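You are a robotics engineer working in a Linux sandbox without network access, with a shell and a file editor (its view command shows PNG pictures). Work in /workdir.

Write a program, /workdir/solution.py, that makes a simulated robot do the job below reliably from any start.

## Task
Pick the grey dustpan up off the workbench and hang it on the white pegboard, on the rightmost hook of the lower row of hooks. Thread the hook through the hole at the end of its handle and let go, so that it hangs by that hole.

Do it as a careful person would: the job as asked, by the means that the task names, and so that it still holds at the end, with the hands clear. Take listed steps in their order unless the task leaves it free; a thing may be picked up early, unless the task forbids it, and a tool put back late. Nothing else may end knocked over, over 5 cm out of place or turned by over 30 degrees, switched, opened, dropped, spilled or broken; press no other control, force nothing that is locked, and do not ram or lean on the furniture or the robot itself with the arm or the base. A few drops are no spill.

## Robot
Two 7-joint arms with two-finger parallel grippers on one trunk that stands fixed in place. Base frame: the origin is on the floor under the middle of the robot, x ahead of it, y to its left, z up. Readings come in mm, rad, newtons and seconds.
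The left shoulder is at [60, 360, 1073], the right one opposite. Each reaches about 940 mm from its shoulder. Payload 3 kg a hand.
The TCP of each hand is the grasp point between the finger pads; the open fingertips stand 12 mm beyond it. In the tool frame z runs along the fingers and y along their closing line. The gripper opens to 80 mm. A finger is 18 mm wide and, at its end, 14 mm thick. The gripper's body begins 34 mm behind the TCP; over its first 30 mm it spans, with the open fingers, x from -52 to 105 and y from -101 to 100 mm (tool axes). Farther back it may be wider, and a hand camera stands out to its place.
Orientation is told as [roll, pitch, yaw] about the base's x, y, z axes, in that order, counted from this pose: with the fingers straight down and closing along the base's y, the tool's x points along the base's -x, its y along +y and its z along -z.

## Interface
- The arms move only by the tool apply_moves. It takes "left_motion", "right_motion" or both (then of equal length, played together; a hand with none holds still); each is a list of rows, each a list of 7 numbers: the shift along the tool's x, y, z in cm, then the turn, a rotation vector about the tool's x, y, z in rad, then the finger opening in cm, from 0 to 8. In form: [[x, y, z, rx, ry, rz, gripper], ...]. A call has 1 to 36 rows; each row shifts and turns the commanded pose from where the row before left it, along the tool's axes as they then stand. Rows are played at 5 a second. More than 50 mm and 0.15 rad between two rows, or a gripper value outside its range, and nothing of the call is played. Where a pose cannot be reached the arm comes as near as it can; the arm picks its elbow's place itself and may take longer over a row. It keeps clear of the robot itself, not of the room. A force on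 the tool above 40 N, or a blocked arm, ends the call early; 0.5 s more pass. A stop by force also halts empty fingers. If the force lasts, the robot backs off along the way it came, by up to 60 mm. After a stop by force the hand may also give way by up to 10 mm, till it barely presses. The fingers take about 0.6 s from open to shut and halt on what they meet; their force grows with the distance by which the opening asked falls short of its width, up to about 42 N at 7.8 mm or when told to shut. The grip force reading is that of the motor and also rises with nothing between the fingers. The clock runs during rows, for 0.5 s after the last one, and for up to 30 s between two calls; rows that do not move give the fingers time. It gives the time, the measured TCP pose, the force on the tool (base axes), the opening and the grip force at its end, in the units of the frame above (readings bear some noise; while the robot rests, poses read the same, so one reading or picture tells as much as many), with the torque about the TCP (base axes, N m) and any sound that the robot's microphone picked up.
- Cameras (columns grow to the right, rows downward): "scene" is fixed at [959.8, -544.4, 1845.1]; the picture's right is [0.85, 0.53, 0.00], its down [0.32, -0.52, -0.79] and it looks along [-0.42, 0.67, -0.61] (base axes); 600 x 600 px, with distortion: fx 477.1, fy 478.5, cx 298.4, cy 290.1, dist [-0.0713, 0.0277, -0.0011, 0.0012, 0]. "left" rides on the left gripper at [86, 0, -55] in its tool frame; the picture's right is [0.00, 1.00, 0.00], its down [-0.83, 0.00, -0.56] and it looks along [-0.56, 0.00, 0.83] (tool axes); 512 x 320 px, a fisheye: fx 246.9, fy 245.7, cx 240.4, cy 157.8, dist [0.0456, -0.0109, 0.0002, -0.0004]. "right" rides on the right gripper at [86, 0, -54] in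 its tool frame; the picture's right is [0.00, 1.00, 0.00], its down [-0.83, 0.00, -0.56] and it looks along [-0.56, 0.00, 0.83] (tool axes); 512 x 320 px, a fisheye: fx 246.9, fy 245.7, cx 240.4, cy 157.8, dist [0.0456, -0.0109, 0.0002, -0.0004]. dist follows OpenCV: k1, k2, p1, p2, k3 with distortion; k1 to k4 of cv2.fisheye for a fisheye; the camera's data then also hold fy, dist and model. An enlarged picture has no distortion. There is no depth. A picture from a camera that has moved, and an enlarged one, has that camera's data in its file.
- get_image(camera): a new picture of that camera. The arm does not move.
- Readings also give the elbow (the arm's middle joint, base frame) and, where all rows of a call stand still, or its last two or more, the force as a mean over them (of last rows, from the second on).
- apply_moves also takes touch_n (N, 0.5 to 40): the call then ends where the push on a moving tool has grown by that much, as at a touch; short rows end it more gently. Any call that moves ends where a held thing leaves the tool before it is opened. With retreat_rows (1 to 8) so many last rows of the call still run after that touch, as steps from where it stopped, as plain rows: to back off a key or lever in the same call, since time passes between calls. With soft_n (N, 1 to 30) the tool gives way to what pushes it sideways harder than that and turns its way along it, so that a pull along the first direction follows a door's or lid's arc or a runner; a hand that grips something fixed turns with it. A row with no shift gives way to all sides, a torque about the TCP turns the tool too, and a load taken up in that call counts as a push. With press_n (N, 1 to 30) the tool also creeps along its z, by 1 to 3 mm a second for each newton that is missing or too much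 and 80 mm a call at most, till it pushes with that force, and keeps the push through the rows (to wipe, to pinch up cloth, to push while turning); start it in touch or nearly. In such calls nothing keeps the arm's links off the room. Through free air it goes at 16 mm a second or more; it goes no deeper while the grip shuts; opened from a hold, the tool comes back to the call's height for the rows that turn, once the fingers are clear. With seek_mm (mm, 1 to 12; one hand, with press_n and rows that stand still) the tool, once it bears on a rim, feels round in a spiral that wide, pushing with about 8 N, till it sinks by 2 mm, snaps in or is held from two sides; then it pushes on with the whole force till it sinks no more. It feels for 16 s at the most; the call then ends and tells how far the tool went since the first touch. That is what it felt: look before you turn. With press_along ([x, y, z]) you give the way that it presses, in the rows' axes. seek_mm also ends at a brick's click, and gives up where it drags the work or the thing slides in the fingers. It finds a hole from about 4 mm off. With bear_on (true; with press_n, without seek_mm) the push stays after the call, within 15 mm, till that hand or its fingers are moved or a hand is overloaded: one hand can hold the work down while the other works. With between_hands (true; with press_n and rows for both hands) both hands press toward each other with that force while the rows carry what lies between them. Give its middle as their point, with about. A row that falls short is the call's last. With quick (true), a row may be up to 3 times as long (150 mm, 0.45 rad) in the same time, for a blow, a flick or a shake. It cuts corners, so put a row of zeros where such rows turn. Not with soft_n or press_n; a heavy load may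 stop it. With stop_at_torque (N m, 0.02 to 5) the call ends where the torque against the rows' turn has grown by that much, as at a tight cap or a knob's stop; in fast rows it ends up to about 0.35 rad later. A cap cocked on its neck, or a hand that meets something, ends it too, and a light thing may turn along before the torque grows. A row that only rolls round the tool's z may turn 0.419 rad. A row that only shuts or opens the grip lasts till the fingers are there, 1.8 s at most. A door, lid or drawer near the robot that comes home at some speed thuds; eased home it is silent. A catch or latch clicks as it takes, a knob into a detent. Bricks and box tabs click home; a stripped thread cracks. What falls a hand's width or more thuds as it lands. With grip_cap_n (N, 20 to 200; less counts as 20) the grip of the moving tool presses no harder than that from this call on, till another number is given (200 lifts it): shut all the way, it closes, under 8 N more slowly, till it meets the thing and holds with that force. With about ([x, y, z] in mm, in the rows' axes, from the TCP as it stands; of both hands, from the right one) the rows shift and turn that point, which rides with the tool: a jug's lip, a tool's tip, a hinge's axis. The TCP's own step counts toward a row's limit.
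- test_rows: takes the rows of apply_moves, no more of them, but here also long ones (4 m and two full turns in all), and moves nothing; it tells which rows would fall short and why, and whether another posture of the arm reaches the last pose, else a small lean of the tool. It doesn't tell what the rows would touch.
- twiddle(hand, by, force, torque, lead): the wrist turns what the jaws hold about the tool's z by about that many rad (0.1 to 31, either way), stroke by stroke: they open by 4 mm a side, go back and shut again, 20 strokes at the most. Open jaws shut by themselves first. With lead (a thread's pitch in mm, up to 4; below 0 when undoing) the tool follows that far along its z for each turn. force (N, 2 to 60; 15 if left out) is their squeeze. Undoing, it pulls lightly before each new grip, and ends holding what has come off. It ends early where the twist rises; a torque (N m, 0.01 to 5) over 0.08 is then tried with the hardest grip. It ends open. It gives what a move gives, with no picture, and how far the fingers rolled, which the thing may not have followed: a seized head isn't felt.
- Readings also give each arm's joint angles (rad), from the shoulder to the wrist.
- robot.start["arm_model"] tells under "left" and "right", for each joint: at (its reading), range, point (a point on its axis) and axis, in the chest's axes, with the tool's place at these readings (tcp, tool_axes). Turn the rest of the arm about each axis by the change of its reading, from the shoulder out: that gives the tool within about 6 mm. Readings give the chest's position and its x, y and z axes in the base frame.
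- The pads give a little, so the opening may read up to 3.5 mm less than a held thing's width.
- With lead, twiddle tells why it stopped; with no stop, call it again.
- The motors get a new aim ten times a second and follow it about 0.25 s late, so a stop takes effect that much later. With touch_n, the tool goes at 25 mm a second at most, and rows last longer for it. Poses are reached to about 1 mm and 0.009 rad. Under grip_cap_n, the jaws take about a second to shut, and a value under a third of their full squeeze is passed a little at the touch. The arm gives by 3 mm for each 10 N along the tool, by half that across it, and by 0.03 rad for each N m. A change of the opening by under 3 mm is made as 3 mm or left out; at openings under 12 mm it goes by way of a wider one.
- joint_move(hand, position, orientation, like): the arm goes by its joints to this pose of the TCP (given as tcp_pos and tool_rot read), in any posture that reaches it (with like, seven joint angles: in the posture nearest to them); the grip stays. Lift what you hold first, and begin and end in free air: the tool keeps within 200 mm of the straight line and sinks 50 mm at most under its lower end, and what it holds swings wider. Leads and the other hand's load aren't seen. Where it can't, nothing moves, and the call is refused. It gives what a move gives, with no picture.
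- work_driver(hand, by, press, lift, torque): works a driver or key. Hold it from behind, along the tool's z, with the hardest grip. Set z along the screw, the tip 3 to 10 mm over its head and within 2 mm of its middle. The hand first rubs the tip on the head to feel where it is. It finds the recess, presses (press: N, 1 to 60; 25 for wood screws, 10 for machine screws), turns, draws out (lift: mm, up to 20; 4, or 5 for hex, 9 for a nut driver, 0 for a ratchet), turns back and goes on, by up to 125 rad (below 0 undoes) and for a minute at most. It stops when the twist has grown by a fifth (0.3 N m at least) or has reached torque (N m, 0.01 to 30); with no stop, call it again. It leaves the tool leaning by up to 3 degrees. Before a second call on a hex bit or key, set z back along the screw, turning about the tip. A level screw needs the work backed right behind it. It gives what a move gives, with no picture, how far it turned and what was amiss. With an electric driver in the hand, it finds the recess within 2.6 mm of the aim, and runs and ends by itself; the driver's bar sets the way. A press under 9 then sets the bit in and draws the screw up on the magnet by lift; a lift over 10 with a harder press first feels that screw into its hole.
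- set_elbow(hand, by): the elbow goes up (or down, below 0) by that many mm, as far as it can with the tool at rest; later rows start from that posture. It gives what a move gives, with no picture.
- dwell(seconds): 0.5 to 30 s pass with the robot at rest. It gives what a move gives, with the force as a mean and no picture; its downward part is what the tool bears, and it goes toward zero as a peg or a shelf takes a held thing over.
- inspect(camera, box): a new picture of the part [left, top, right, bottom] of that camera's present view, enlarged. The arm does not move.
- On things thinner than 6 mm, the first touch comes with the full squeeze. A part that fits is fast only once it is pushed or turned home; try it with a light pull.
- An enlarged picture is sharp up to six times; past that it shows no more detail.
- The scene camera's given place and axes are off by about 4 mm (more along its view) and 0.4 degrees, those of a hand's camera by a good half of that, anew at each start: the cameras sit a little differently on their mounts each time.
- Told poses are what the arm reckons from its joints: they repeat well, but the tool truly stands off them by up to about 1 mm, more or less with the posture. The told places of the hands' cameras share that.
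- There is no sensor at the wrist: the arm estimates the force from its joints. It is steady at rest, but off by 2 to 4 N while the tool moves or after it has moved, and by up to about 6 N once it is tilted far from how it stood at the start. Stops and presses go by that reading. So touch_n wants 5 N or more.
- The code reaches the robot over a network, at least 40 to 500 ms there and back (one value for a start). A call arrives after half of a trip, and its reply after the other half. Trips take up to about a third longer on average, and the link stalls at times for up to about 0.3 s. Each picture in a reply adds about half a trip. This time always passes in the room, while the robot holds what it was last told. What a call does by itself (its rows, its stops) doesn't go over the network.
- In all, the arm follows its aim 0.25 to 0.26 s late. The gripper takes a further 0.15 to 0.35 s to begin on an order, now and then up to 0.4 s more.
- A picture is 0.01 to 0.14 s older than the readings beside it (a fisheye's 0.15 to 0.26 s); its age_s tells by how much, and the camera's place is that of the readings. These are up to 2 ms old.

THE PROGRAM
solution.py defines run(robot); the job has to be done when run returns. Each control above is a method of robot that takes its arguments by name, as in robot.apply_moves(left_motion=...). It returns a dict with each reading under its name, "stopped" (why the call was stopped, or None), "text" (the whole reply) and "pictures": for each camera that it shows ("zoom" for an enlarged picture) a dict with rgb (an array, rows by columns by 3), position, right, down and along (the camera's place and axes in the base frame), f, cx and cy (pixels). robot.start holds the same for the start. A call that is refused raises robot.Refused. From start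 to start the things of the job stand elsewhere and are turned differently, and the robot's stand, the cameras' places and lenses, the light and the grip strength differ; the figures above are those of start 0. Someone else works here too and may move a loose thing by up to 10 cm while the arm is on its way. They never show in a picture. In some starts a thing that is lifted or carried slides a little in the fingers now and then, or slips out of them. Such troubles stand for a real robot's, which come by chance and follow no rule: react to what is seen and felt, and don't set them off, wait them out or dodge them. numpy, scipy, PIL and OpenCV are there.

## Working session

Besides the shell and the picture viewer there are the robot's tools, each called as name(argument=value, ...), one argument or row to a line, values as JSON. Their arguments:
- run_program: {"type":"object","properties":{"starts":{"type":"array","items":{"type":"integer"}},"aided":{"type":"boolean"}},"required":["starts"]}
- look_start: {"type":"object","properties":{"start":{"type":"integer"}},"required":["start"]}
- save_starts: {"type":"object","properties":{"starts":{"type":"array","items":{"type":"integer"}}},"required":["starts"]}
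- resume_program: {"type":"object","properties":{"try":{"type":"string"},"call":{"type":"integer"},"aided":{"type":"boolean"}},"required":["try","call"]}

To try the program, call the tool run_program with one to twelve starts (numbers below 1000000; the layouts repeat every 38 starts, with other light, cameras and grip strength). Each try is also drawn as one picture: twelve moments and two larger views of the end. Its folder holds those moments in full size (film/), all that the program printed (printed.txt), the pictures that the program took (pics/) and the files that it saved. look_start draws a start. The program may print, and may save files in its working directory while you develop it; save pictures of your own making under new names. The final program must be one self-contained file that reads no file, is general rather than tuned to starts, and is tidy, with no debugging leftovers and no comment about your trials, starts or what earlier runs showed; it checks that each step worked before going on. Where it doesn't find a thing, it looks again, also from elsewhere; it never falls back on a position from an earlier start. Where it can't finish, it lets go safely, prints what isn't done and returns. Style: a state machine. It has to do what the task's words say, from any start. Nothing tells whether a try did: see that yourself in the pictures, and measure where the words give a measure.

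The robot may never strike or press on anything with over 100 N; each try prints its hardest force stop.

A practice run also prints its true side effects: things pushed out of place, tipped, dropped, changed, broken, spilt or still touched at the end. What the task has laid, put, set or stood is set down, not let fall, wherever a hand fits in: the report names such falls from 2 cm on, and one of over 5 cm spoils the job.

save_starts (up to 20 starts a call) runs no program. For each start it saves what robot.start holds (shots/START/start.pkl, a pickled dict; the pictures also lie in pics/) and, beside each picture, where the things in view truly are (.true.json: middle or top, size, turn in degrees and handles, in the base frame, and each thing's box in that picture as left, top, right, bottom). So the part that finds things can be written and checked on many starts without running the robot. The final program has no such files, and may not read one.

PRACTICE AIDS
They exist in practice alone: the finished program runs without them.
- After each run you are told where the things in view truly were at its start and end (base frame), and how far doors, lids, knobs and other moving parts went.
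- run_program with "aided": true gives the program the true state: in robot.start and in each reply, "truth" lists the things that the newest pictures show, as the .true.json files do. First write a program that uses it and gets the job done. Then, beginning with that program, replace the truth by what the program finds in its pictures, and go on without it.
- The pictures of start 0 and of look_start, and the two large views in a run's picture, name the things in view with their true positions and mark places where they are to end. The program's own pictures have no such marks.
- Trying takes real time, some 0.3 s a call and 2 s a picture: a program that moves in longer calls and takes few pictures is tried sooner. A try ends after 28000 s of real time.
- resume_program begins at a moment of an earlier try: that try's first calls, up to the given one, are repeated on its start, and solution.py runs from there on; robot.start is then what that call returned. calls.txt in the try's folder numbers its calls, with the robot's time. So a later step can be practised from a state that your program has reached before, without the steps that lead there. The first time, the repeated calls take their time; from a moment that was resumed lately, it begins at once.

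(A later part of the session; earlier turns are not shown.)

run_program(
  starts=[112,131,169,188,226,122,142,180,160,264,302,66],
)

```text
start 112: the program ran to its end; ended at 190 s after 134 calls; force stops 0; side effects: none; picture: runs/039_start112/film.png
truly, at the start (base frame, mm): dustpan middle [311.0, -347.0, 912.0], turned 114.0 degrees; bottom right pegboard hook top [819.0, -69.0, 1403.0], turned -90.0 degrees; borer switch middle [450.0, -478.0, 1200.0], turned to -12.0 degrees (shut -12.0, open 12.0)
truly, at the end (base frame, mm): dustpan middle [798.0, -93.0, 1243.0], turned -154.0 degrees; bottom right pegboard hook top [819.0, -69.0, 1403.0], turned -90.0 degrees; borer feed lever middle [463.0, -583.0, 1298.0], turned to -0.0 degrees (shut 0.0, open 80.0); borer switch middle [450.0, -478.0, 1200.0], turned to -12.0 degrees (shut -12.0, open 12.0); borer spindle middle [500.0, -500.0, 1110.0], slid to -0.0 (shut 0.0, open 55.0); forty millimetre screws drawer middle [315.0, 814.0, 1286.0], slid to 0.0 (shut 0.0, open 125.0)
truly, parts that move: borer switch turns from -12 (shut) to 12 (open) degrees: -12 at the start, -12 to -12 on the way, -12 at the end; forty millimetre screws drawer slides from 0 (shut) to 125 (open) mm: 0 at the start, 0 to 0 on the way, 0 at the end; borer spindle slides from 0 (shut) to 55 (open) mm: -0 at the start, -0 to -0 on the way, -0 at the end; borer feed lever turns from 0 (shut) to 80 (open) degrees: -0 at the start, -0 to -0 on the way, -0 at the end
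reach: the right arm found no free way
reach: the right arm found no free way
Done: the dustpan hangs by its hole on the rightmost hook of the lower row.

start 131: the program ran to its end; ended at 392 s after 275 calls; force stops 0; side effects: hand brush tipped; hand brush was pushed out of place; picture: runs/039_start131/film.png
truly, at the start (base frame, mm): dustpan middle [339.0, -386.0, 912.0], turned 113.0 degrees; bottom right pegboard hook top [869.0, -118.0, 1403.0], turned -90.0 degrees; borer switch middle [500.0, -528.0, 1200.0], turned to -12.0 degrees (shut -12.0, open 12.0)
truly, at the end (base frame, mm): dustpan middle [288.0, 165.0, 46.0], turned -162.0 degrees; bottom right pegboard hook top [869.0, -118.0, 1403.0], turned -90.0 degrees; first aid cabinet door middle [251.0, 706.0, 1650.0], turned to 0.0 degrees (shut 0.0, open 105.0); forty millimetre wood screw middle [375.0, 745.0, 1278.0], turned 93.0 degrees; thirty millimetre wood screw middle [269.0, 749.0, 1277.0], turned 115.0 degrees; thirty millimetre wood screw middle [279.0, 758.0, 1277.0], turned -69.0 degrees; forty millimetre screws drawer middle [365.0, 765.0, 1286.0], slid to 0.0 (shut 0.0, open 125.0); thirty millimetre screws drawer middle [250.0, 765.0, 1286.0], slid to 0.0 (shut 0.0, open 125.0); cloth tape reel middle [877.0, 80.0, 1232.0], turned -90.0 degrees; hex nut middle [369.0, 747.0, 1214.0], turned 133.0 degrees; forty millimetre wood screw middle [401.0, 782.0, 1278.0], turned -78.0 degrees; fifty millimetre screws drawer middle [480.0, 765.0, 1286.0], slid to 0.0 (shut 0.0, open 125.0); nuts drawer middle [365.0, 765.0, 1224.0], slid to 0.0 (shut 0.0, open 125.0); joining bolts drawer middle [250.0, 765.0, 1224.0], slid to -0.0 (shut 0.0, open 125.0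); plinth clip middle [352.0, 722.0, 1156.0], turned 10.0 degrees; joining bolt middle [241.0, 762.0, 1217.0], turned -130.0 degrees
truly, parts that move: borer switch turns from -12 (shut) to 12 (open) degrees: -12 at the start, -12 to -12 on the way, -12 at the end; first aid cabinet door turns from 0 (shut) to 105 (open) degrees: 0 at the start, 0 to 0 on the way, 0 at the end; forty millimetre screws drawer slides from 0 (shut) to 125 (open) mm: 0 at the start, 0 to 0 on the way, 0 at the end; fifty millimetre screws drawer slides from 0 (shut) to 125 (open) mm: 0 at the start, 0 to 0 on the way, 0 at the end; nuts drawer slides from 0 (shut) to 125 (open) mm: 0 at the start, 0 to 0 on the way, 0 at the end; borer feed lever turns from 0 (shut) to 80 (open) degrees: -0 at the start, -0 to -0 on the way, -0 at the end; borer spindle slides from 0 (shut) to 55 (open) mm: -0 at the start, -0 to -0 on the way, -0 at the end; joining bolts drawer slides from 0 (shut) to 125 (open) mm: -0 at the start, -0 to -0 on the way, -0 at the end
thread: the dustpan met something at the hook
thread: the dustpan met something at the hook
insert: the hook's tip did not enter the hole
lift: the dustpan slipped out of the fingers
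seek_pan: the dustpan is not in view on the bench
seek_pan: the dustpan is not in view on the bench
seek_pan: the dustpan is not in view on the bench
seek_pan: the dustpan is not in view on the bench
seek_pan: the dustpan is not in view on the bench
plan: the handle is out of reach
plan: the handle is out of reach
seek_pan: the dustpan is not in view on the bench
seek_pan: the dustpan is not in view on the bench
seek_pan: the dustpan is not in view on the bench
Not done: the dustpan is not hung on its hook, as the dustpan is not in view on the bench.

start 169: the program ran to its end; ended at 186 s after 141 calls; force stops 0; side effects: none; picture: runs/039_start169/film.png
truly, at the start (base frame, mm): dustpan middle [339.0, -386.0, 912.0], turned 113.0 degrees; bottom right pegboard hook top [869.0, -118.0, 1403.0], turned -90.0 degrees; borer switch middle [500.0, -528.0, 1200.0], turned to -12.0 degrees (shut -12.0, open 12.0); borer feed lever middle [513.0, -633.0, 1298.0], turned to -0.0 degrees (shut 0.0, open 80.0)
truly, at the end (base frame, mm): dustpan middle [847.0, -142.0, 1244.0], turned -156.0 degrees; bottom right pegboard hook top [869.0, -118.0, 1403.0], turned -90.0 degrees; borer feed lever middle [513.0, -633.0, 1298.0], turned to -0.0 degrees (shut 0.0, open 80.0); borer switch middle [500.0, -528.0, 1200.0], turned to -12.0 degrees (shut -12.0, open 12.0); first aid cabinet door middle [251.0, 706.0, 1650.0], turned to 0.0 degrees (shut 0.0, open 105.0); forty millimetre wood screw middle [375.0, 745.0, 1278.0], turned 93.0 degrees; thirty millimetre wood screw middle [269.0, 749.0, 1277.0], turned 115.0 degrees; thirty millimetre wood screw middle [279.0, 758.0, 1277.0], turned -69.0 degrees; forty millimetre screws drawer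 middle [365.0, 765.0, 1286.0], slid to 0.0 (shut 0.0, open 125.0); thirty millimetre screws drawer middle [250.0, 765.0, 1286.0], slid to 0.0 (shut 0.0, open 125.0); borer spindle middle [550.0, -550.0, 1110.0], slid to -0.0 (shut 0.0, open 55.0); hex nut middle [369.0, 747.0, 1214.0], turned 133.0 degrees; fifty millimetre screws drawer middle [480.0, 765.0, 1286.0], slid to 0.0 (shut 0.0, open 125.0); nuts drawer middle [365.0, 765.0, 1224.0], slid to 0.0 (shut 0.0, open 125.0); joining bolts drawer middle [250.0, 765.0, 1224.0], slid to -0.0 (shut 0.0, open 125.0); plinth clip middle [352.0, 722.0, 1156.0], turned 10.0 degrees
truly, parts that move: borer switch turns from -12 (shut) to 12 (open) degrees: -12 at the start, -12 to -12 on the way, -12 at the end; borer feed lever turns from 0 (shut) to 80 (open) degrees: -0 at the start, -0 to -0 on the way, -0 at the end; first aid cabinet door turns from 0 (shut) to 105 (open) degrees: 0 at the start, 0 to 0 on the way, 0 at the end; forty millimetre screws drawer slides from 0 (shut) to 125 (open) mm: 0 at the start, 0 to 0 on the way, 0 at the end; fifty millimetre screws drawer slides from 0 (shut) to 125 (open) mm: 0 at the start, 0 to 0 on the way, 0 at the end; nuts drawer slides from 0 (shut) to 125 (open) mm: 0 at the start, 0 to 0 on the way, 0 at the end; joining bolts drawer slides from 0 (shut) to 125 (open) mm: -0 at the start, -0 to -0 on the way, -0 at the end; borer spindle slides from 0 (shut) to 55 (open) mm: -0 at the start, -0 to -0 on the way, -0 at the end
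lift: the dustpan slipped out of the fingers
Done: the dustpan hangs by its hole on the rightmost hook of the lower row.

start 188: the program ran to its end; ended at 198 s after 137 calls; force stops 0; side effects: none; picture: runs/039_start188/film.png
truly, at the start (base frame, mm): dustpan middle [311.0, -347.0, 912.0], turned 114.0 degrees; bottom right pegboard hook top [819.0, -69.0, 1403.0], turned -90.0 degrees; borer switch middle [450.0, -478.0, 1200.0], turned to -12.0 degrees (shut -12.0, open 12.0); borer feed lever middle [463.0, -583.0, 1298.0], turned to -0.0 degrees (shut 0.0, open 80.0); borer spindle middle [500.0, -500.0, 1110.0], slid to -0.0 (shut 0.0, open 55.0)
truly, at the end (base frame, mm): dustpan middle [800.0, -94.0, 1243.0], turned -146.0 degrees; bottom right pegboard hook top [819.0, -69.0, 1403.0], turned -90.0 degrees; borer feed lever middle [463.0, -583.0, 1298.0], turned to -0.0 degrees (shut 0.0, open 80.0); borer switch middle [450.0, -478.0, 1200.0], turned to -12.0 degrees (shut -12.0, open 12.0); borer spindle middle [500.0, -500.0, 1110.0], slid to -0.0 (shut 0.0, open 55.0); forty millimetre screws drawer middle [315.0, 814.0, 1286.0], slid to 0.0 (shut 0.0, open 125.0)
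truly, parts that move: borer switch turns from -12 (shut) to 12 (open) degrees: -12 at the start, -12 to -12 on the way, -12 at the end; borer feed lever turns from 0 (shut) to 80 (open) degrees: -0 at the start, -0 to -0 on the way, -0 at the end; borer spindle slides from 0 (shut) to 55 (open) mm: -0 at the start, -0 to -0 on the way, -0 at the end; first aid cabinet door turns from 0 (shut) to 105 (open) degrees: 0 at the start, 0 to 0 on the way, 0 at the end; forty millimetre screws drawer slides from 0 (shut) to 125 (open) mm: 0 at the start, 0 to 0 on the way, 0 at the end
Done: the dustpan hangs by its hole on the rightmost hook of the lower row.

start 226: the program ran to its end; ended at 231 s after 150 calls; force stops 0; side effects: none; picture: runs/039_start226/film.png
truly, at the start (base frame, mm): dustpan middle [311.0, -347.0, 912.0], turned 114.0 degrees; bottom right pegboard hook top [819.0, -68.0, 1403.0], turned -90.0 degrees; borer switch middle [450.0, -478.0, 1200.0], turned to -12.0 degrees (shut -12.0, open 12.0); borer feed lever middle [463.0, -583.0, 1298.0], turned to -0.0 degrees (shut 0.0, open 80.0)
truly, at the end (base frame, mm): dustpan middle [799.0, -93.0, 1243.0], turned -149.0 degrees; bottom right pegboard hook top [819.0, -68.0, 1403.0], turned -90.0 degrees; borer feed lever middle [463.0, -583.0, 1298.0], turned to -0.0 degrees (shut 0.0, open 80.0); borer switch middle [450.0, -478.0, 1200.0], turned to -12.0 degrees (shut -12.0, open 12.0); borer spindle middle [500.0, -500.0, 1110.0], slid to -0.0 (shut 0.0, open 55.0); forty millimetre screws drawer middle [315.0, 815.0, 1286.0], slid to 0.0 (shut 0.0, open 125.0)
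truly, parts that move: borer switch turns from -12 (shut) to 12 (open) degrees: -12 at the start, -12 to -12 on the way, -12 at the end; borer feed lever turns from 0 (shut) to 80 (open) degrees: -0 at the start, -0 to -0 on the way, -0 at the end; first aid cabinet door turns from 0 (shut) to 105 (open) degrees: 0 at the start, 0 to 0 on the way, 0 at the end; forty millimetre screws drawer slides from 0 (shut) to 125 (open) mm: 0 at the start, 0 to 0 on the way, 0 at the end; borer spindle slides from 0 (shut) to 55 (open) mm: -0 at the start, -0 to -0 on the way, -0 at the end
carry: the dustpan slipped out of the fingers
Done: the dustpan hangs by its hole on the rightmost hook of the lower row.

start 122: the program ran to its end; ended at 188 s after 143 calls; force stops 0; side effects: none; picture: runs/039_start122/film.png
truly, at the start (base frame, mm): dustpan middle [275.0, -419.0, 912.0], turned 83.0 degrees; bottom right pegboard hook top [819.0, -168.0, 1403.0], turned -90.0 degrees; borer switch middle [450.0, -578.0, 1200.0], turned to -12.0 degrees (shut -12.0, open 12.0); borer feed lever middle [463.0, -683.0, 1298.0], turned to -0.0 degrees (shut 0.0, open 80.0)
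truly, at the end (base frame, mm): dustpan middle [797.0, -193.0, 1244.0], turned -153.0 degrees; bottom right pegboard hook top [819.0, -168.0, 1403.0], turned -90.0 degrees; borer switch middle [450.0, -578.0, 1200.0], turned to -12.0 degrees (shut -12.0, open 12.0); borer feed lever middle [463.0, -683.0, 1298.0], turned to -0.0 degrees (shut 0.0, open 80.0); first aid cabinet door middle [201.0, 656.0, 1650.0], turned to 0.0 degrees (shut 0.0, open 105.0); forty millimetre screws drawer middle [315.0, 715.0, 1286.0], slid to 0.0 (shut 0.0, open 125.0); thirty millimetre wood screw middle [219.0, 699.0, 1277.0], turned 115.0 degrees; thirty millimetre wood screw middle [229.0, 708.0, 1277.0], turned -69.0 degrees; fifty millimetre screws drawer middle [430.0, 715.0, 1286.0], slid to 0.0 (shut 0.0, open 125.0); thirty millimetre screws drawer middle [200.0, 715.0, 1286.0], slid to 0.0 (shut 0.0, open 125.0); nuts drawer middle [315.0, 715.0, 1224.0], slid to 0.0 (shut 0.0, open 125.0); wing nuts drawer middle [430.0, 715.0, 1224.0], slid to 0.0 (shut 0.0, open 125.0); joining bolts drawer middle [200.0, 715.0, 1224.0], slid to -0.0 (shut 0.0, open 125.0); borer spindle middle [500.0, -600.0, 1110.0], slid to -0.0 (shut 0.0, open 55.0); plinth clips drawer middle [315.0, 715.0, 1162.0], slid to -0.0 (shut 0.0, open 125.0); twenty-five millimetre screws drawer middle [85.0, 715.0, 1286.0], slid to -0.0 (shut 0.0, open 125.0)
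truly, parts that move: borer switch turns from -12 (shut) to 12 (open) degrees: -12 at the start, -12 to -12 on the way, -12 at the end; borer feed lever turns from 0 (shut) to 80 (open) degrees: -0 at the start, -0 to -0 on the way, -0 at the end; first aid cabinet door turns from 0 (shut) to 105 (open) degrees: 0 at the start, 0 to 0 on the way, 0 at the end; forty millimetre screws drawer slides from 0 (shut) to 125 (open) mm: 0 at the start, 0 to 0 on the way, 0 at the end; fifty millimetre screws drawer slides from 0 (shut) to 125 (open) mm: 0 at the start, 0 to 0 on the way, 0 at the end; nuts drawer slides from 0 (shut) to 125 (open) mm: 0 at the start, 0 to 0 on the way, 0 at the end; wing nuts drawer slides from 0 (shut) to 125 (open) mm: 0 at the start, 0 to 0 on the way, 0 at the end; plinth clips drawer slides from 0 (shut) to 125 (open) mm: -0 at the start, -0 to -0 on the way, -0 at the end
Done: the dustpan hangs by its hole on the rightmost hook of the lower row.

start 142: the program ran to its end; ended at 196 s after 140 calls; force stops 0; side effects: none; picture: runs/039_start142/film.png
truly, at the start (base frame, mm): dustpan middle [337.0, -292.0, 912.0], turned 176.0 degrees; bottom right pegboard hook top [819.0, -69.0, 1403.0], turned -90.0 degrees; borer switch middle [450.0, -478.0, 1200.0], turned to -12.0 degrees (shut -12.0, open 12.0); borer feed lever middle [463.0, -583.0, 1298.0], turned to -0.0 degrees (shut 0.0, open 80.0)
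truly, at the end (base frame, mm): dustpan middle [798.0, -93.0, 1243.0], turned -153.0 degrees; bottom right pegboard hook top [819.0, -69.0, 1403.0], turned -90.0 degrees; borer feed lever middle [463.0, -583.0, 1298.0], turned to -0.0 degrees (shut 0.0, open 80.0); borer switch middle [450.0, -478.0, 1200.0], turned to -12.0 degrees (shut -12.0, open 12.0); borer spindle middle [500.0, -500.0, 1110.0], slid to -0.0 (shut 0.0, open 55.0); forty millimetre screws drawer middle [315.0, 814.0, 1286.0], slid to 0.0 (shut 0.0, open 125.0)
truly, parts that move: borer switch turns from -12 (shut) to 12 (open) degrees: -12 at the start, -12 to -12 on the way, -12 at the end; borer feed lever turns from 0 (shut) to 80 (open) degrees: -0 at the start, -0 to -0 on the way, -0 at the end; first aid cabinet door turns from 0 (shut) to 105 (open) degrees: 0 at the start, 0 to 0 on the way, 0 at the end; forty millimetre screws drawer slides from 0 (shut) to 125 (open) mm: 0 at the start, 0 to 0 on the way, 0 at the end; borer spindle slides from 0 (shut) to 55 (open) mm: -0 at the start, -0 to -0 on the way, -0 at the end
Done: the dustpan hangs by its hole on the rightmost hook of the lower row.

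start 180: the program ran to its end; ended at 249 s after 167 calls; force stops 0; side effects: none; picture: runs/039_start180/film.png
truly, at the start (base frame, mm): dustpan middle [337.0, -292.0, 912.0], turned 176.0 degrees; bottom right pegboard hook top [819.0, -69.0, 1403.0], turned -90.0 degrees; borer switch middle [450.0, -478.0, 1200.0], turned to -12.0 degrees (shut -12.0, open 12.0); borer feed lever middle [463.0, -583.0, 1298.0], turned to -0.0 degrees (shut 0.0, open 80.0)
truly, at the end (base frame, mm): dustpan middle [798.0, -93.0, 1244.0], turned -151.0 degrees; bottom right pegboard hook top [819.0, -69.0, 1403.0], turned -90.0 degrees; borer feed lever middle [463.0, -583.0, 1298.0], turned to -0.0 degrees (shut 0.0, open 80.0); borer switch middle [450.0, -478.0, 1200.0], turned to -12.0 degrees (shut -12.0, open 12.0); borer spindle middle [500.0, -500.0, 1110.0], slid to -0.0 (shut 0.0, open 55.0); forty millimetre screws drawer middle [315.0, 814.0, 1286.0], slid to 0.0 (shut 0.0, open 125.0)
truly, parts that move: borer switch turns from -12 (shut) to 12 (open) degrees: -12 at the start, -12 to -12 on the way, -12 at the end; borer feed lever turns from 0 (shut) to 80 (open) degrees: -0 at the start, -0 to -0 on the way, -0 at the end; first aid cabinet door turns from 0 (shut) to 105 (open) degrees: 0 at the start, 0 to 0 on the way, 0 at the end; forty millimetre screws drawer slides from 0 (shut) to 125 (open) mm: 0 at the start, 0 to 0 on the way, 0 at the end; borer spindle slides from 0 (shut) to 55 (open) mm: -0 at the start, -0 to -0 on the way, -0 at the end
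lift: the dustpan slipped out of the fingers
Done: the dustpan hangs by its hole on the rightmost hook of the lower row.

start 160: the program ran to its end; ended at 314 s after 183 calls; force stops 0; side effects: dustpan on the floor; picture: runs/039_start160/film.png
truly, at the start (base frame, mm): dustpan middle [275.0, -420.0, 912.0], turned 83.0 degrees; bottom right pegboard hook top [819.0, -169.0, 1403.0], turned -90.0 degrees
truly, at the end (base frame, mm): dustpan middle [264.0, 112.0, 46.0], turned -25.0 degrees; bottom right pegboard hook top [819.0, -169.0, 1403.0], turned -90.0 degrees; first aid cabinet door middle [201.0, 656.0, 1650.0], turned to 0.0 degrees (shut 0.0, open 105.0); cloth tape reel middle [827.0, 30.0, 1232.0], turned -90.0 degrees; forty millimetre screws drawer middle [315.0, 714.0, 1286.0], slid to 0.0 (shut 0.0, open 125.0); thirty millimetre wood screw middle [219.0, 698.0, 1277.0], turned 115.0 degrees; thirty millimetre wood screw middle [229.0, 708.0, 1277.0], turned -69.0 degrees; fifty millimetre screws drawer middle [430.0, 714.0, 1286.0], slid to 0.0 (shut 0.0, open 125.0); thirty millimetre screws drawer middle [200.0, 715.0, 1286.0], slid to 0.0 (shut 0.0, open 125.0); nuts drawer middle [315.0, 714.0, 1224.0], slid to 0.0 (shut 0.0, open 125.0); cork block middle [827.0, 170.0, 1223.0], turned -83.0 degrees; wing nuts drawer middle [430.0, 714.0, 1224.0], slid to 0.0 (shut 0.0, open 125.0); joining bolts drawer middle [200.0, 715.0, 1224.0], slid to -0.0 (shut 0.0, open 125.0); plinth clips drawer middle [315.0, 714.0, 1162.0], slid to -0.0 (shut 0.0, open 125.0); twenty-five millimetre screws drawer middle [85.0, 715.0, 1286.0], slid to -0.0 (shut 0.0, open 125.0); magnets drawer middle [430.0, 714.0, 1162.0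], slid to -0.0 (shut 0.0, open 125.0)
truly, parts that move: first aid cabinet door turns from 0 (shut) to 105 (open) degrees: 0 at the start, 0 to 0 on the way, 0 at the end; forty millimetre screws drawer slides from 0 (shut) to 125 (open) mm: 0 at the start, 0 to 0 on the way, 0 at the end; fifty millimetre screws drawer slides from 0 (shut) to 125 (open) mm: 0 at the start, 0 to 0 on the way, 0 at the end; thirty millimetre screws drawer slides from 0 (shut) to 125 (open) mm: 0 at the start, 0 to 0 on the way, 0 at the end; nuts drawer slides from 0 (shut) to 125 (open) mm: 0 at the start, 0 to 0 on the way, 0 at the end; wing nuts drawer slides from 0 (shut) to 125 (open) mm: 0 at the start, 0 to 0 on the way, 0 at the end; joining bolts drawer slides from 0 (shut) to 125 (open) mm: -0 at the start, -0 to -0 on the way, -0 at the end; plinth clips drawer slides from 0 (shut) to 125 (open) mm: -0 at the start, -0 to -0 on the way, -0 at the end
grasp: the dustpan is no longer where it was
carry: the dustpan slipped out of the fingers
seek_pan: the dustpan is not in view on the bench
seek_pan: the dustpan is not in view on the bench
seek_pan: the dustpan is not in view on the bench
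seek_pan: the dustpan is not in view on the bench
seek_pan: the dustpan is not in view on the bench
plan: the handle is out of reach
plan: the handle is out of reach
seek_pan: the dustpan is not in view on the bench
seek_pan: the dustpan is not in view on the bench
plan: the handle is out of reach
Not done: the dustpan is not hung on its hook, as the handle is out of reach.

start 264: the program ran to its end; ended at 214 s after 141 calls; force stops 0; side effects: none; picture: runs/039_start264/film.png
truly, at the start (base frame, mm): dustpan middle [311.0, -347.0, 912.0], turned 114.0 degrees; bottom right pegboard hook top [819.0, -69.0, 1403.0], turned -90.0 degrees; borer switch middle [450.0, -478.0, 1200.0], turned to -12.0 degrees (shut -12.0, open 12.0); borer feed lever middle [463.0, -583.0, 1298.0], turned to -0.0 degrees (shut 0.0, open 80.0)
truly, at the end (base frame, mm): dustpan middle [798.0, -93.0, 1244.0], turned -151.0 degrees; bottom right pegboard hook top [819.0, -69.0, 1403.0], turned -90.0 degrees; borer feed lever middle [463.0, -583.0, 1298.0], turned to -0.0 degrees (shut 0.0, open 80.0); borer switch middle [450.0, -478.0, 1200.0], turned to -12.0 degrees (shut -12.0, open 12.0); borer spindle middle [500.0, -500.0, 1110.0], slid to -0.0 (shut 0.0, open 55.0); first aid cabinet door middle [201.0, 756.0, 1650.0], turned to 0.0 degrees (shut 0.0, open 105.0); forty millimetre screws drawer middle [315.0, 814.0, 1286.0], slid to 0.0 (shut 0.0, open 125.0)
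truly, parts that move: borer switch turns from -12 (shut) to 12 (open) degrees: -12 at the start, -12 to -12 on the way, -12 at the end; borer feed lever turns from 0 (shut) to 80 (open) degrees: -0 at the start, -0 to -0 on the way, -0 at the end; first aid cabinet door turns from 0 (shut) to 105 (open) degrees: 0 at the start, 0 to 0 on the way, 0 at the end; forty millimetre screws drawer slides from 0 (shut) to 125 (open) mm: 0 at the start, 0 to 0 on the way, 0 at the end; borer spindle slides from 0 (shut) to 55 (open) mm: -0 at the start, -0 to -0 on the way, -0 at the end
Done: the dustpan hangs by its hole on the rightmost hook of the lower row.

start 302: the program ran to its end; ended at 217 s after 134 calls; force stops 0; side effects: none; picture: runs/039_start302/film.png
truly, at the start (base frame, mm): dustpan middle [311.0, -347.0, 912.0], turned 114.0 degrees; bottom right pegboard hook top [819.0, -69.0, 1403.0], turned -90.0 degrees; borer switch middle [450.0, -478.0, 1200.0], turned to -12.0 degrees (shut -12.0, open 12.0); borer feed lever middle [463.0, -583.0, 1298.0], turned to -0.0 degrees (shut 0.0, open 80.0)
truly, at the end (base frame, mm): dustpan middle [797.0, -93.0, 1244.0], turned -153.0 degrees; bottom right pegboard hook top [819.0, -69.0, 1403.0], turned -90.0 degrees; borer feed lever middle [463.0, -583.0, 1298.0], turned to -0.0 degrees (shut 0.0, open 80.0); borer switch middle [450.0, -478.0, 1200.0], turned to -12.0 degrees (shut -12.0, open 12.0); borer spindle middle [500.0, -500.0, 1110.0], slid to -0.0 (shut 0.0, open 55.0); first aid cabinet door middle [201.0, 756.0, 1650.0], turned to 0.0 degrees (shut 0.0, open 105.0); forty millimetre screws drawer middle [315.0, 814.0, 1286.0], slid to 0.0 (shut 0.0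, open 125.0)
truly, parts that move: borer switch turns from -12 (shut) to 12 (open) degrees: -12 at the start, -12 to -12 on the way, -12 at the end; borer feed lever turns from 0 (shut) to 80 (open) degrees: -0 at the start, -0 to -0 on the way, -0 at the end; first aid cabinet door turns from 0 (shut) to 105 (open) degrees: 0 at the start, 0 to 0 on the way, 0 at the end; forty millimetre screws drawer slides from 0 (shut) to 125 (open) mm: 0 at the start, 0 to 0 on the way, 0 at the end; borer spindle slides from 0 (shut) to 55 (open) mm: -0 at the start, -0 to -0 on the way, -0 at the end
Done: the dustpan hangs by its hole on the rightmost hook of the lower row.

start 66: the program ran to its end; ended at 173 s after 121 calls; force stops 0; side effects: none; picture: runs/039_start66/film.png
truly, at the start (base frame, mm): dustpan middle [337.0, -291.0, 912.0], turned 176.0 degrees; bottom right pegboard hook top [819.0, -68.0, 1403.0], turned -90.0 degrees; borer switch middle [450.0, -478.0, 1200.0], turned to -12.0 degrees (shut -12.0, open 12.0); borer feed lever middle [463.0, -583.0, 1298.0], turned to -0.0 degrees (shut 0.0, open 80.0)
truly, at the end (base frame, mm): dustpan middle [798.0, -92.0, 1243.0], turned -156.0 degrees; bottom right pegboard hook top [819.0, -68.0, 1403.0], turned -90.0 degrees; borer feed lever middle [463.0, -583.0, 1298.0], turned to -0.0 degrees (shut 0.0, open 80.0); borer switch middle [450.0, -478.0, 1200.0], turned to -12.0 degrees (shut -12.0, open 12.0); borer spindle middle [500.0, -500.0, 1110.0], slid to -0.0 (shut 0.0, open 55.0)
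truly, parts that move: borer switch turns from -12 (shut) to 12 (open) degrees: -12 at the start, -12 to -12 on the way, -12 at the end; borer feed lever turns from 0 (shut) to 80 (open) degrees: -0 at the start, -0 to -0 on the way, -0 at the end; first aid cabinet door turns from 0 (shut) to 105 (open) degrees: 0 at the start, 0 to 0 on the way, 0 at the end; forty millimetre screws drawer slides from 0 (shut) to 125 (open) mm: 0 at the start, 0 to 0 on the way, 0 at the end; borer spindle slides from 0 (shut) to 55 (open) mm: -0 at the start, -0 to -0 on the way, -0 at the end
Done: the dustpan hangs by its hole on the rightmost hook of the lower row.
```

```bash
cd /workdir; for s in 131 160; do echo "--- $s"; grep -v -E "^(\[|propped|lying|bearing|prongs|drill|hook )" runs/039_start$s/log.txt | cut -c1-330 | head -75; done; echo --- 112;  grep -E "^(pick|slide|==|stopped|reach|moved|dropped|aside)" runs/039_start112/log.txt | cut -c1-220
```

```text
--- 131
== survey 0.0
== seek_board 0.0
== get_ready 6.5
squeeze 0.0 18.1 [-0.2 -0.1 -2. ]
lever 91.94 right
== choose_hook 15.4
== measure_hook 25.1
== plan 54.5
pick -3.32 9.64 -75.0 4.0 4.0 41.98 [ 0.93 -1.09 -0.28 2.79 -0.98 1.77 -1.16] [ 0.46 0.1 -0.11 1.39 -0.31 0.87 -2.9 ]
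== reach 54.5
moved 4.82 0.00 
== grasp 72.7
moved 0.32 0.00 
squeeze 22.1 23.6 [ 0.8 1.1 -0.5]
== lift 83.7
held 0.76
 grip [-74.97 0.15 -8.27] lean 4.52 hole [ 290.09 -488.71 -204.54] F [ 0.4 1. -3.1] lag [-1.1 -1.35 -0.39]
== carry 89.1
hang margins 25.0 25.0 [ 0.6 0.1 -0.26 1.41 -0.29 0.85 -2.91]
transport [ 32. 47. 63. 78. 93. 107. 111. 118. 130. 144. 156. 156. 156. 156. 156. 156. 153. 131. 116. 100. 85. 70. 55. 40.] [0. 0. 0. 0. 0. 0. 0. 0. 0. 0. 0. 0. 0. 0. 0. 0. 0. 0. 0. 0. 0. 0. 0. 0.]
 astray 43.27 [ 1.02 -0.7 -0.29 2.33 -1.01 1.66 -1.53] [ 0.79 -0.66 -0.16 2.33 -0.93 1.55 -1.59]
held 0.76
 grip [-75.21 0.3 -8.39] lean 4.19 hole [ 194.82 -363.35 -79.3 ] F [ 0. 2.1 -2.8] lag [-0.29 0.04 -0.25]
 astray 19.70 [ 0.87 -0.55 -0.24 2.01 -0.92 1.38 -2.07] [ 0.74 -0.53 -0.16 2.01 -0.86 1.34 -2.1 ]
held 0.73
 grip [-75.36 0.73 -8.3 ] lean 4.15 hole [ 134.81 -286.73 40.87] F [ 0.8 2.2 -4.3] lag [ 0.22 -0.26 0.31]
 astray 16.45 [ 0.95 -0.22 -0.48 1.64 -0.69 1.07 -2.51] [ 0.67 -0.2 -0.26 1.65 -0.61 1.04 -2.56]
held 0.69
 grip [-75.23 1.05 -8.25] lean 4.14 hole [ 79. -159.53 90.58] F [ 0.9 2.8 -2.6] lag [-0.34 -0.28 0.46]
 astray 9.63 [ 0.9 0.12 -0.59 1.41 -0.23 0.84 -2.93] [ 0.6 0.1 -0.26 1.41 -0.29 0.85 -2.91]
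held 0.76
 grip [-74.97 1.11 -8.03] lean 4.14 hole [ 0.96 -67.97 63.31] F [-1.09 3.3 -2.3 ] lag [ 0.58 0.52 -0.19]
== align 106.1
swing 6.10
held 0.77
 grip [-75.37 1.14 -8.07] lean 3.99 hole [ -1.26 -16.9 38.49] F [-1.09 3.1 -2.9 ] lag [-0.68 -0.37 0.42]
sight [0.46] [-0.3 -1.48 1.94] [ 0.05 -0.04 0.14]
 hook moved [-0.31 1.49 -2.09]
held 0.76
 grip [-75.51 0.8 -8.06] lean 3.94 hole [ -0.33 -14.69 31.35] F [-0.49 2.9 -3. ] lag [ 0.51 -0.7 0.1 ]
sight [0.43] [-0.4 -0.1 -0. ] [ 0.06 -0.25 0.75]
 hook moved [-0.32 0.3 -0.78]
== insert 112.8
held 0.77
 grip [-75.59 0.92 -8.09] lean 3.88 hole [ 0.01 -6.35 13.26] F [ 0. 2.2 -1.9] lag [-0.1 -0.12 -0.61]
== thread 116.4
stopped: stopped in row 10 right hand : the force on the tool changed by as much as was asked; the commanded pose now lies on the row's line as far along as the tool got 66.89 0.70
thread: the dustpan met something at the hook
== back_out 119.2
held 0.72
 grip [-75.62 0.96 -8.05] lean 0.22 hole [ 2. -73.2 70.18] F [ 0.11 4.8 -2.4 ] lag [0.51 0.23 0.36]
== align 127.2
swing 5.72
held 0.68
 grip [-75.77 0.55 -7.96] lean -0.61 hole [ -0.6 -19.82 41.37] F [ 0.1 2.5 -3.2] lag [ 0.11 -4.38 2.16]
sight [0.52] [ 0.82 1.15 -1.88] [ 0.26 0.45 -0.92]
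 hook moved [ 1.03 -1.29 2.96]
held 0.68
 grip [-75.59 0.66 -8.61] lean -0.53 hole [ -1.13 -17.16 35.42] F [ 0.1 2.6 -3.4] lag [-0.61 -4.24 3.31]
sight [0.54] [-0.4 0.2 -0. ] [ 0.44 0.5 -0.87]
 hook moved [ 0.06 -0.64 0.92]
held 0.67
 grip [-75.59 0.68 -8.72] lean -0.53 hole [ -1.14 -16.56 34.58] F [ 0.1 2.5 -3.4] lag [-0.13 -3.99 2.81]
sight [0.54] [0.2 0.2 0. ] [-0.04 -0.02 -0.31]
 hook moved [ 0.15 -0.14 0.34]
== insert 136.0
held 0.65
 grip [-75.79 0.45 -8.47] lean -0.69 hole [ 0.13 -8.04 13.75] F [-0.1 2.5 -2.4] lag [ 0.37 -1.91 -0.03]
== thread 139.6
stopped: stopped in row 3 right hand : the force on the tool changed by as much as was asked; the commanded pose now lies on the row's line as far along as the tool got 85.59 0.82
thread: the dustpan met something at the hook
== back_out 141.0
stopped: None 46.18 0.30
held 0.61
 grip [-75.76 0.34 -8.26] lean -1.82 hole [ -1.13 -15.89 30.13] F [-1.3 1.9 -3.1] lag [-0.4 0. 0. ]
--- 160
== survey 0.0
== seek_board 0.0
== get_ready 7.0
squeeze 0.0 33.3 [ 0.6 1.1 -0.4]
lever 169.16 right
== choose_hook 17.1
== measure_hook 29.7
== plan 64.4
slide 831 14.13 'right' 10.68 [[ 0.87 0. -0.5 -30. ] [ 0. -1. 0. 0. ] [ -0.5 0. -0.87 -3.79]] [-8.44 69.49 -0. ] [0. 0. 4.74] 
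== reach 64.4
moved 2.41 0.00 
== grasp 85.9
grasp: the dustpan is no longer where it was
== recover 94.4
== seek_pan 105.7
== plan 107.0
slide 790 13.89 'right' 13.89 [[ -0.87 -0. -0.5 -30. ] [ -0. 1. 0. 0. ] [ 0.5 0. -0.87 -3.79]] [-31.97 96.84 -0. ] [ 0. 0. -9.47] 
== reach 107.0
moved 3.22 0.00 
== grasp 129.2
moved 0.17 0.00 
squeeze 22.0 43.1 [0.2 0.8 0.6]
== slide 142.8
== seek_pan 153.6
== plan 154.9
pick 9.80 17.27 -75.0 19.99 19.99 0.0 [ 0.86 -1.14 -1.02 2.81 -1.14 1.6 -0.66] [ 1.91 -0.61 -1.1 1.59 -1.06 1.16 -2.58]
== reach 154.9
moved 3.06 0.00 
== grasp 176.4
moved 0.49 0.00 
squeeze 22.0 43.0 [-2.3 0.5 0.6]
== lift 189.9
held 0.77
 grip [-74.96 -0.19 -8.84] lean 20.24 hole [ 370.95 -466.1 -408.89] F [-0.4 -1.1 -3.8] lag [ 0.05 -0.15 0.18]
== carry 193.0
hang margins 16.92 16.92 [ 1.97 -0.69 -1.08 1.59 -1.15 1.21 -2.55]
transport [ 37. 40. 44. 51. 58. 67. 74. 82. 102. 123. 132. 135. 143. 141. 132. 123. 115. 108. 92. 79. 66. 56. 47. 40.] [0. 0. 0. 0. 0. 0. 0. 0. 0. 0. 0. 0. 0. 0. 0. 0. 0. 0. 0. 0. 0. 0. 0. 0.]
dropped: time_s: 199.4 left_tcp_pos: [330.1 400.1 1449.8] left_tool_rot: [0.0 0.00 0.00] left_ft_force: [0.9 0.3 -0.2] left_ft_torque: [-0.09 0.03 0.11] left_gripper_width: 79.9 left_gripper_force: 0.0 left_joint angles: [0.62 -0.63 -0.34 1.56 -0.24 2.17 0.21] left_elbow: [-24.9 454.9 1373.9] right_tcp_pos: [481.9 -368.5 1099.8]
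carry: the dustpan slipped out of the fingers
== recover 199.4
== seek_pan 210.1
seek_pan: the dustpan is not in view on the bench
== seek_pan 211.4
seek_pan: the dustpan is not in view on the bench
== seek_pan 222.2
seek_pan: the dustpan is not in view on the bench
== seek_pan 232.3
seek_pan: the dustpan is not in view on the bench
== seek_pan 241.8
seek_pan: the dustpan is not in view on the bench
== seek_pan 250.8
== plan 262.4
slide 56606 25.0 'right' -25.0 [[ 0.98 0. 0.17 -60. ] [ 0. -1. 0. 0. ] [ 0.17 0. -0.98 -6.58]] [-269.66 -130.71 -0. ] [ 0. 0. -42.62] 
plan: the handle is out of reach
== seek_pan 262.4
== plan 275.2
slide 54330 25.0 'right' -25.0 [[ 0.98 0. 0.17 -60. ] [ 0. -1. 0. 0. ] [ 0.17 0. -0.98 -6.58]] [-270.01 -89.96 -0. ] [ 0. 0. -52.09] 
plan: the handle is out of reach
== seek_pan 275.2
seek_pan: the dustpan is not in view on the bench
== seek_pan 288.6
seek_pan: the dustpan is not in view on the bench
== seek_pan 300.6
== plan 313.0
slide 21697 25.0 'right' -25.0 [[ 0.98 0. 0.17 -60. ] [ 0. -1. 0. 0. ] [ 0.17 0. -0.98 -6.58]] [-79.93 60.1 -0. ] [ 0. 0. -56.82] 
plan: the handle is out of reach
== give_up 313.0
Not done: the dustpan is not hung on its hook as the handle is out of reach.
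--- 112
== survey 0.0
== seek_board 0.0
== get_ready 6.6
== choose_hook 14.9
== measure_hook 24.1
== plan 56.5
pick -15.98 3.21 -75.0 4.0 4.0 13.88 [ 0.96 -1.4 -0.73 2.9 -1.01 1.7 -1.19] [ 0.77 0.19 -0.36 1.1 -0.15 1.36 -2.92]
slide 749 16.48 'right' 4.11 [[ -0.98 -0. -0.17 -60. ] [ -0. 1. 0. 0. ] [ 0.17 0. -0.98 -6.58]] [-15.17 93.11 0. ] [ 0. 0. -28.41] 
== reach 56.5
reach: the right arm found no free way
== seek_pan 62.6
== plan 66.7
pick -17.49 1.52 -75.0 4.0 4.0 13.88 [ 0.85 -1.32 -0.68 2.92 -0.96 1.6 -1.25] [ 0.68 0.18 -0.24 1.1 -0.18 1.36 -2.91]
slide 83 4.89 'right' 4.89 [[ -0.98 -0. -0.17 -60. ] [ -0. 1. 0. 0. ] [ 0.17 0. -0.98 -6.58]] [15.49 36.88 0. ] [ 0. 0. -14.21] 
== reach 66.7
reach: the right arm found no free way
== seek_pan 74.7
== plan 79.1
pick -17.12 4.20 -62.0 4.0 4.0 23.97 [ 1.01 -1.33 -0.54 2.86 -0.97 1.78 -1.16] [ 0.64 0.26 -0.22 0.97 -0.16 1.41 -2.93]
slide 77 2.73 'right' 2.73 [[ 0.98 0. -0.17 -60. ] [ 0. -1. 0. 0. ] [ -0.17 0. -0.98 -6.58]] [11.6 27.67 -0. ] [ 0. 0. -14.21] 
== reach 79.1
moved 12.40 0.01 
== plan 101.3
pick -8.57 6.90 -75.0 4.0 4.0 3.88 [ 0.85 -1.35 -0.95 2.9 -1.06 1.53 -1.32] [ 0.79 0.19 -0.37 1.1 -0.14 1.36 -2.93]
slide 21255 25.0 'right' 6.44 [[ 0.98 0. 0.17 -60. ] [ 0. -1. 0. 0. ] [ 0.17 0. -0.98 -6.58]] [-103.47 88.28 0. ] [ 0. 0. 23.68] 
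== reach 101.3
moved 0.55 0.00 
== grasp 111.3
moved 1.52 0.00 
== lift 122.0
== carry 124.9
== align 147.6
== insert 153.9
== thread 157.1
== let_go 166.2
== check 177.1
== finish 178.2
```

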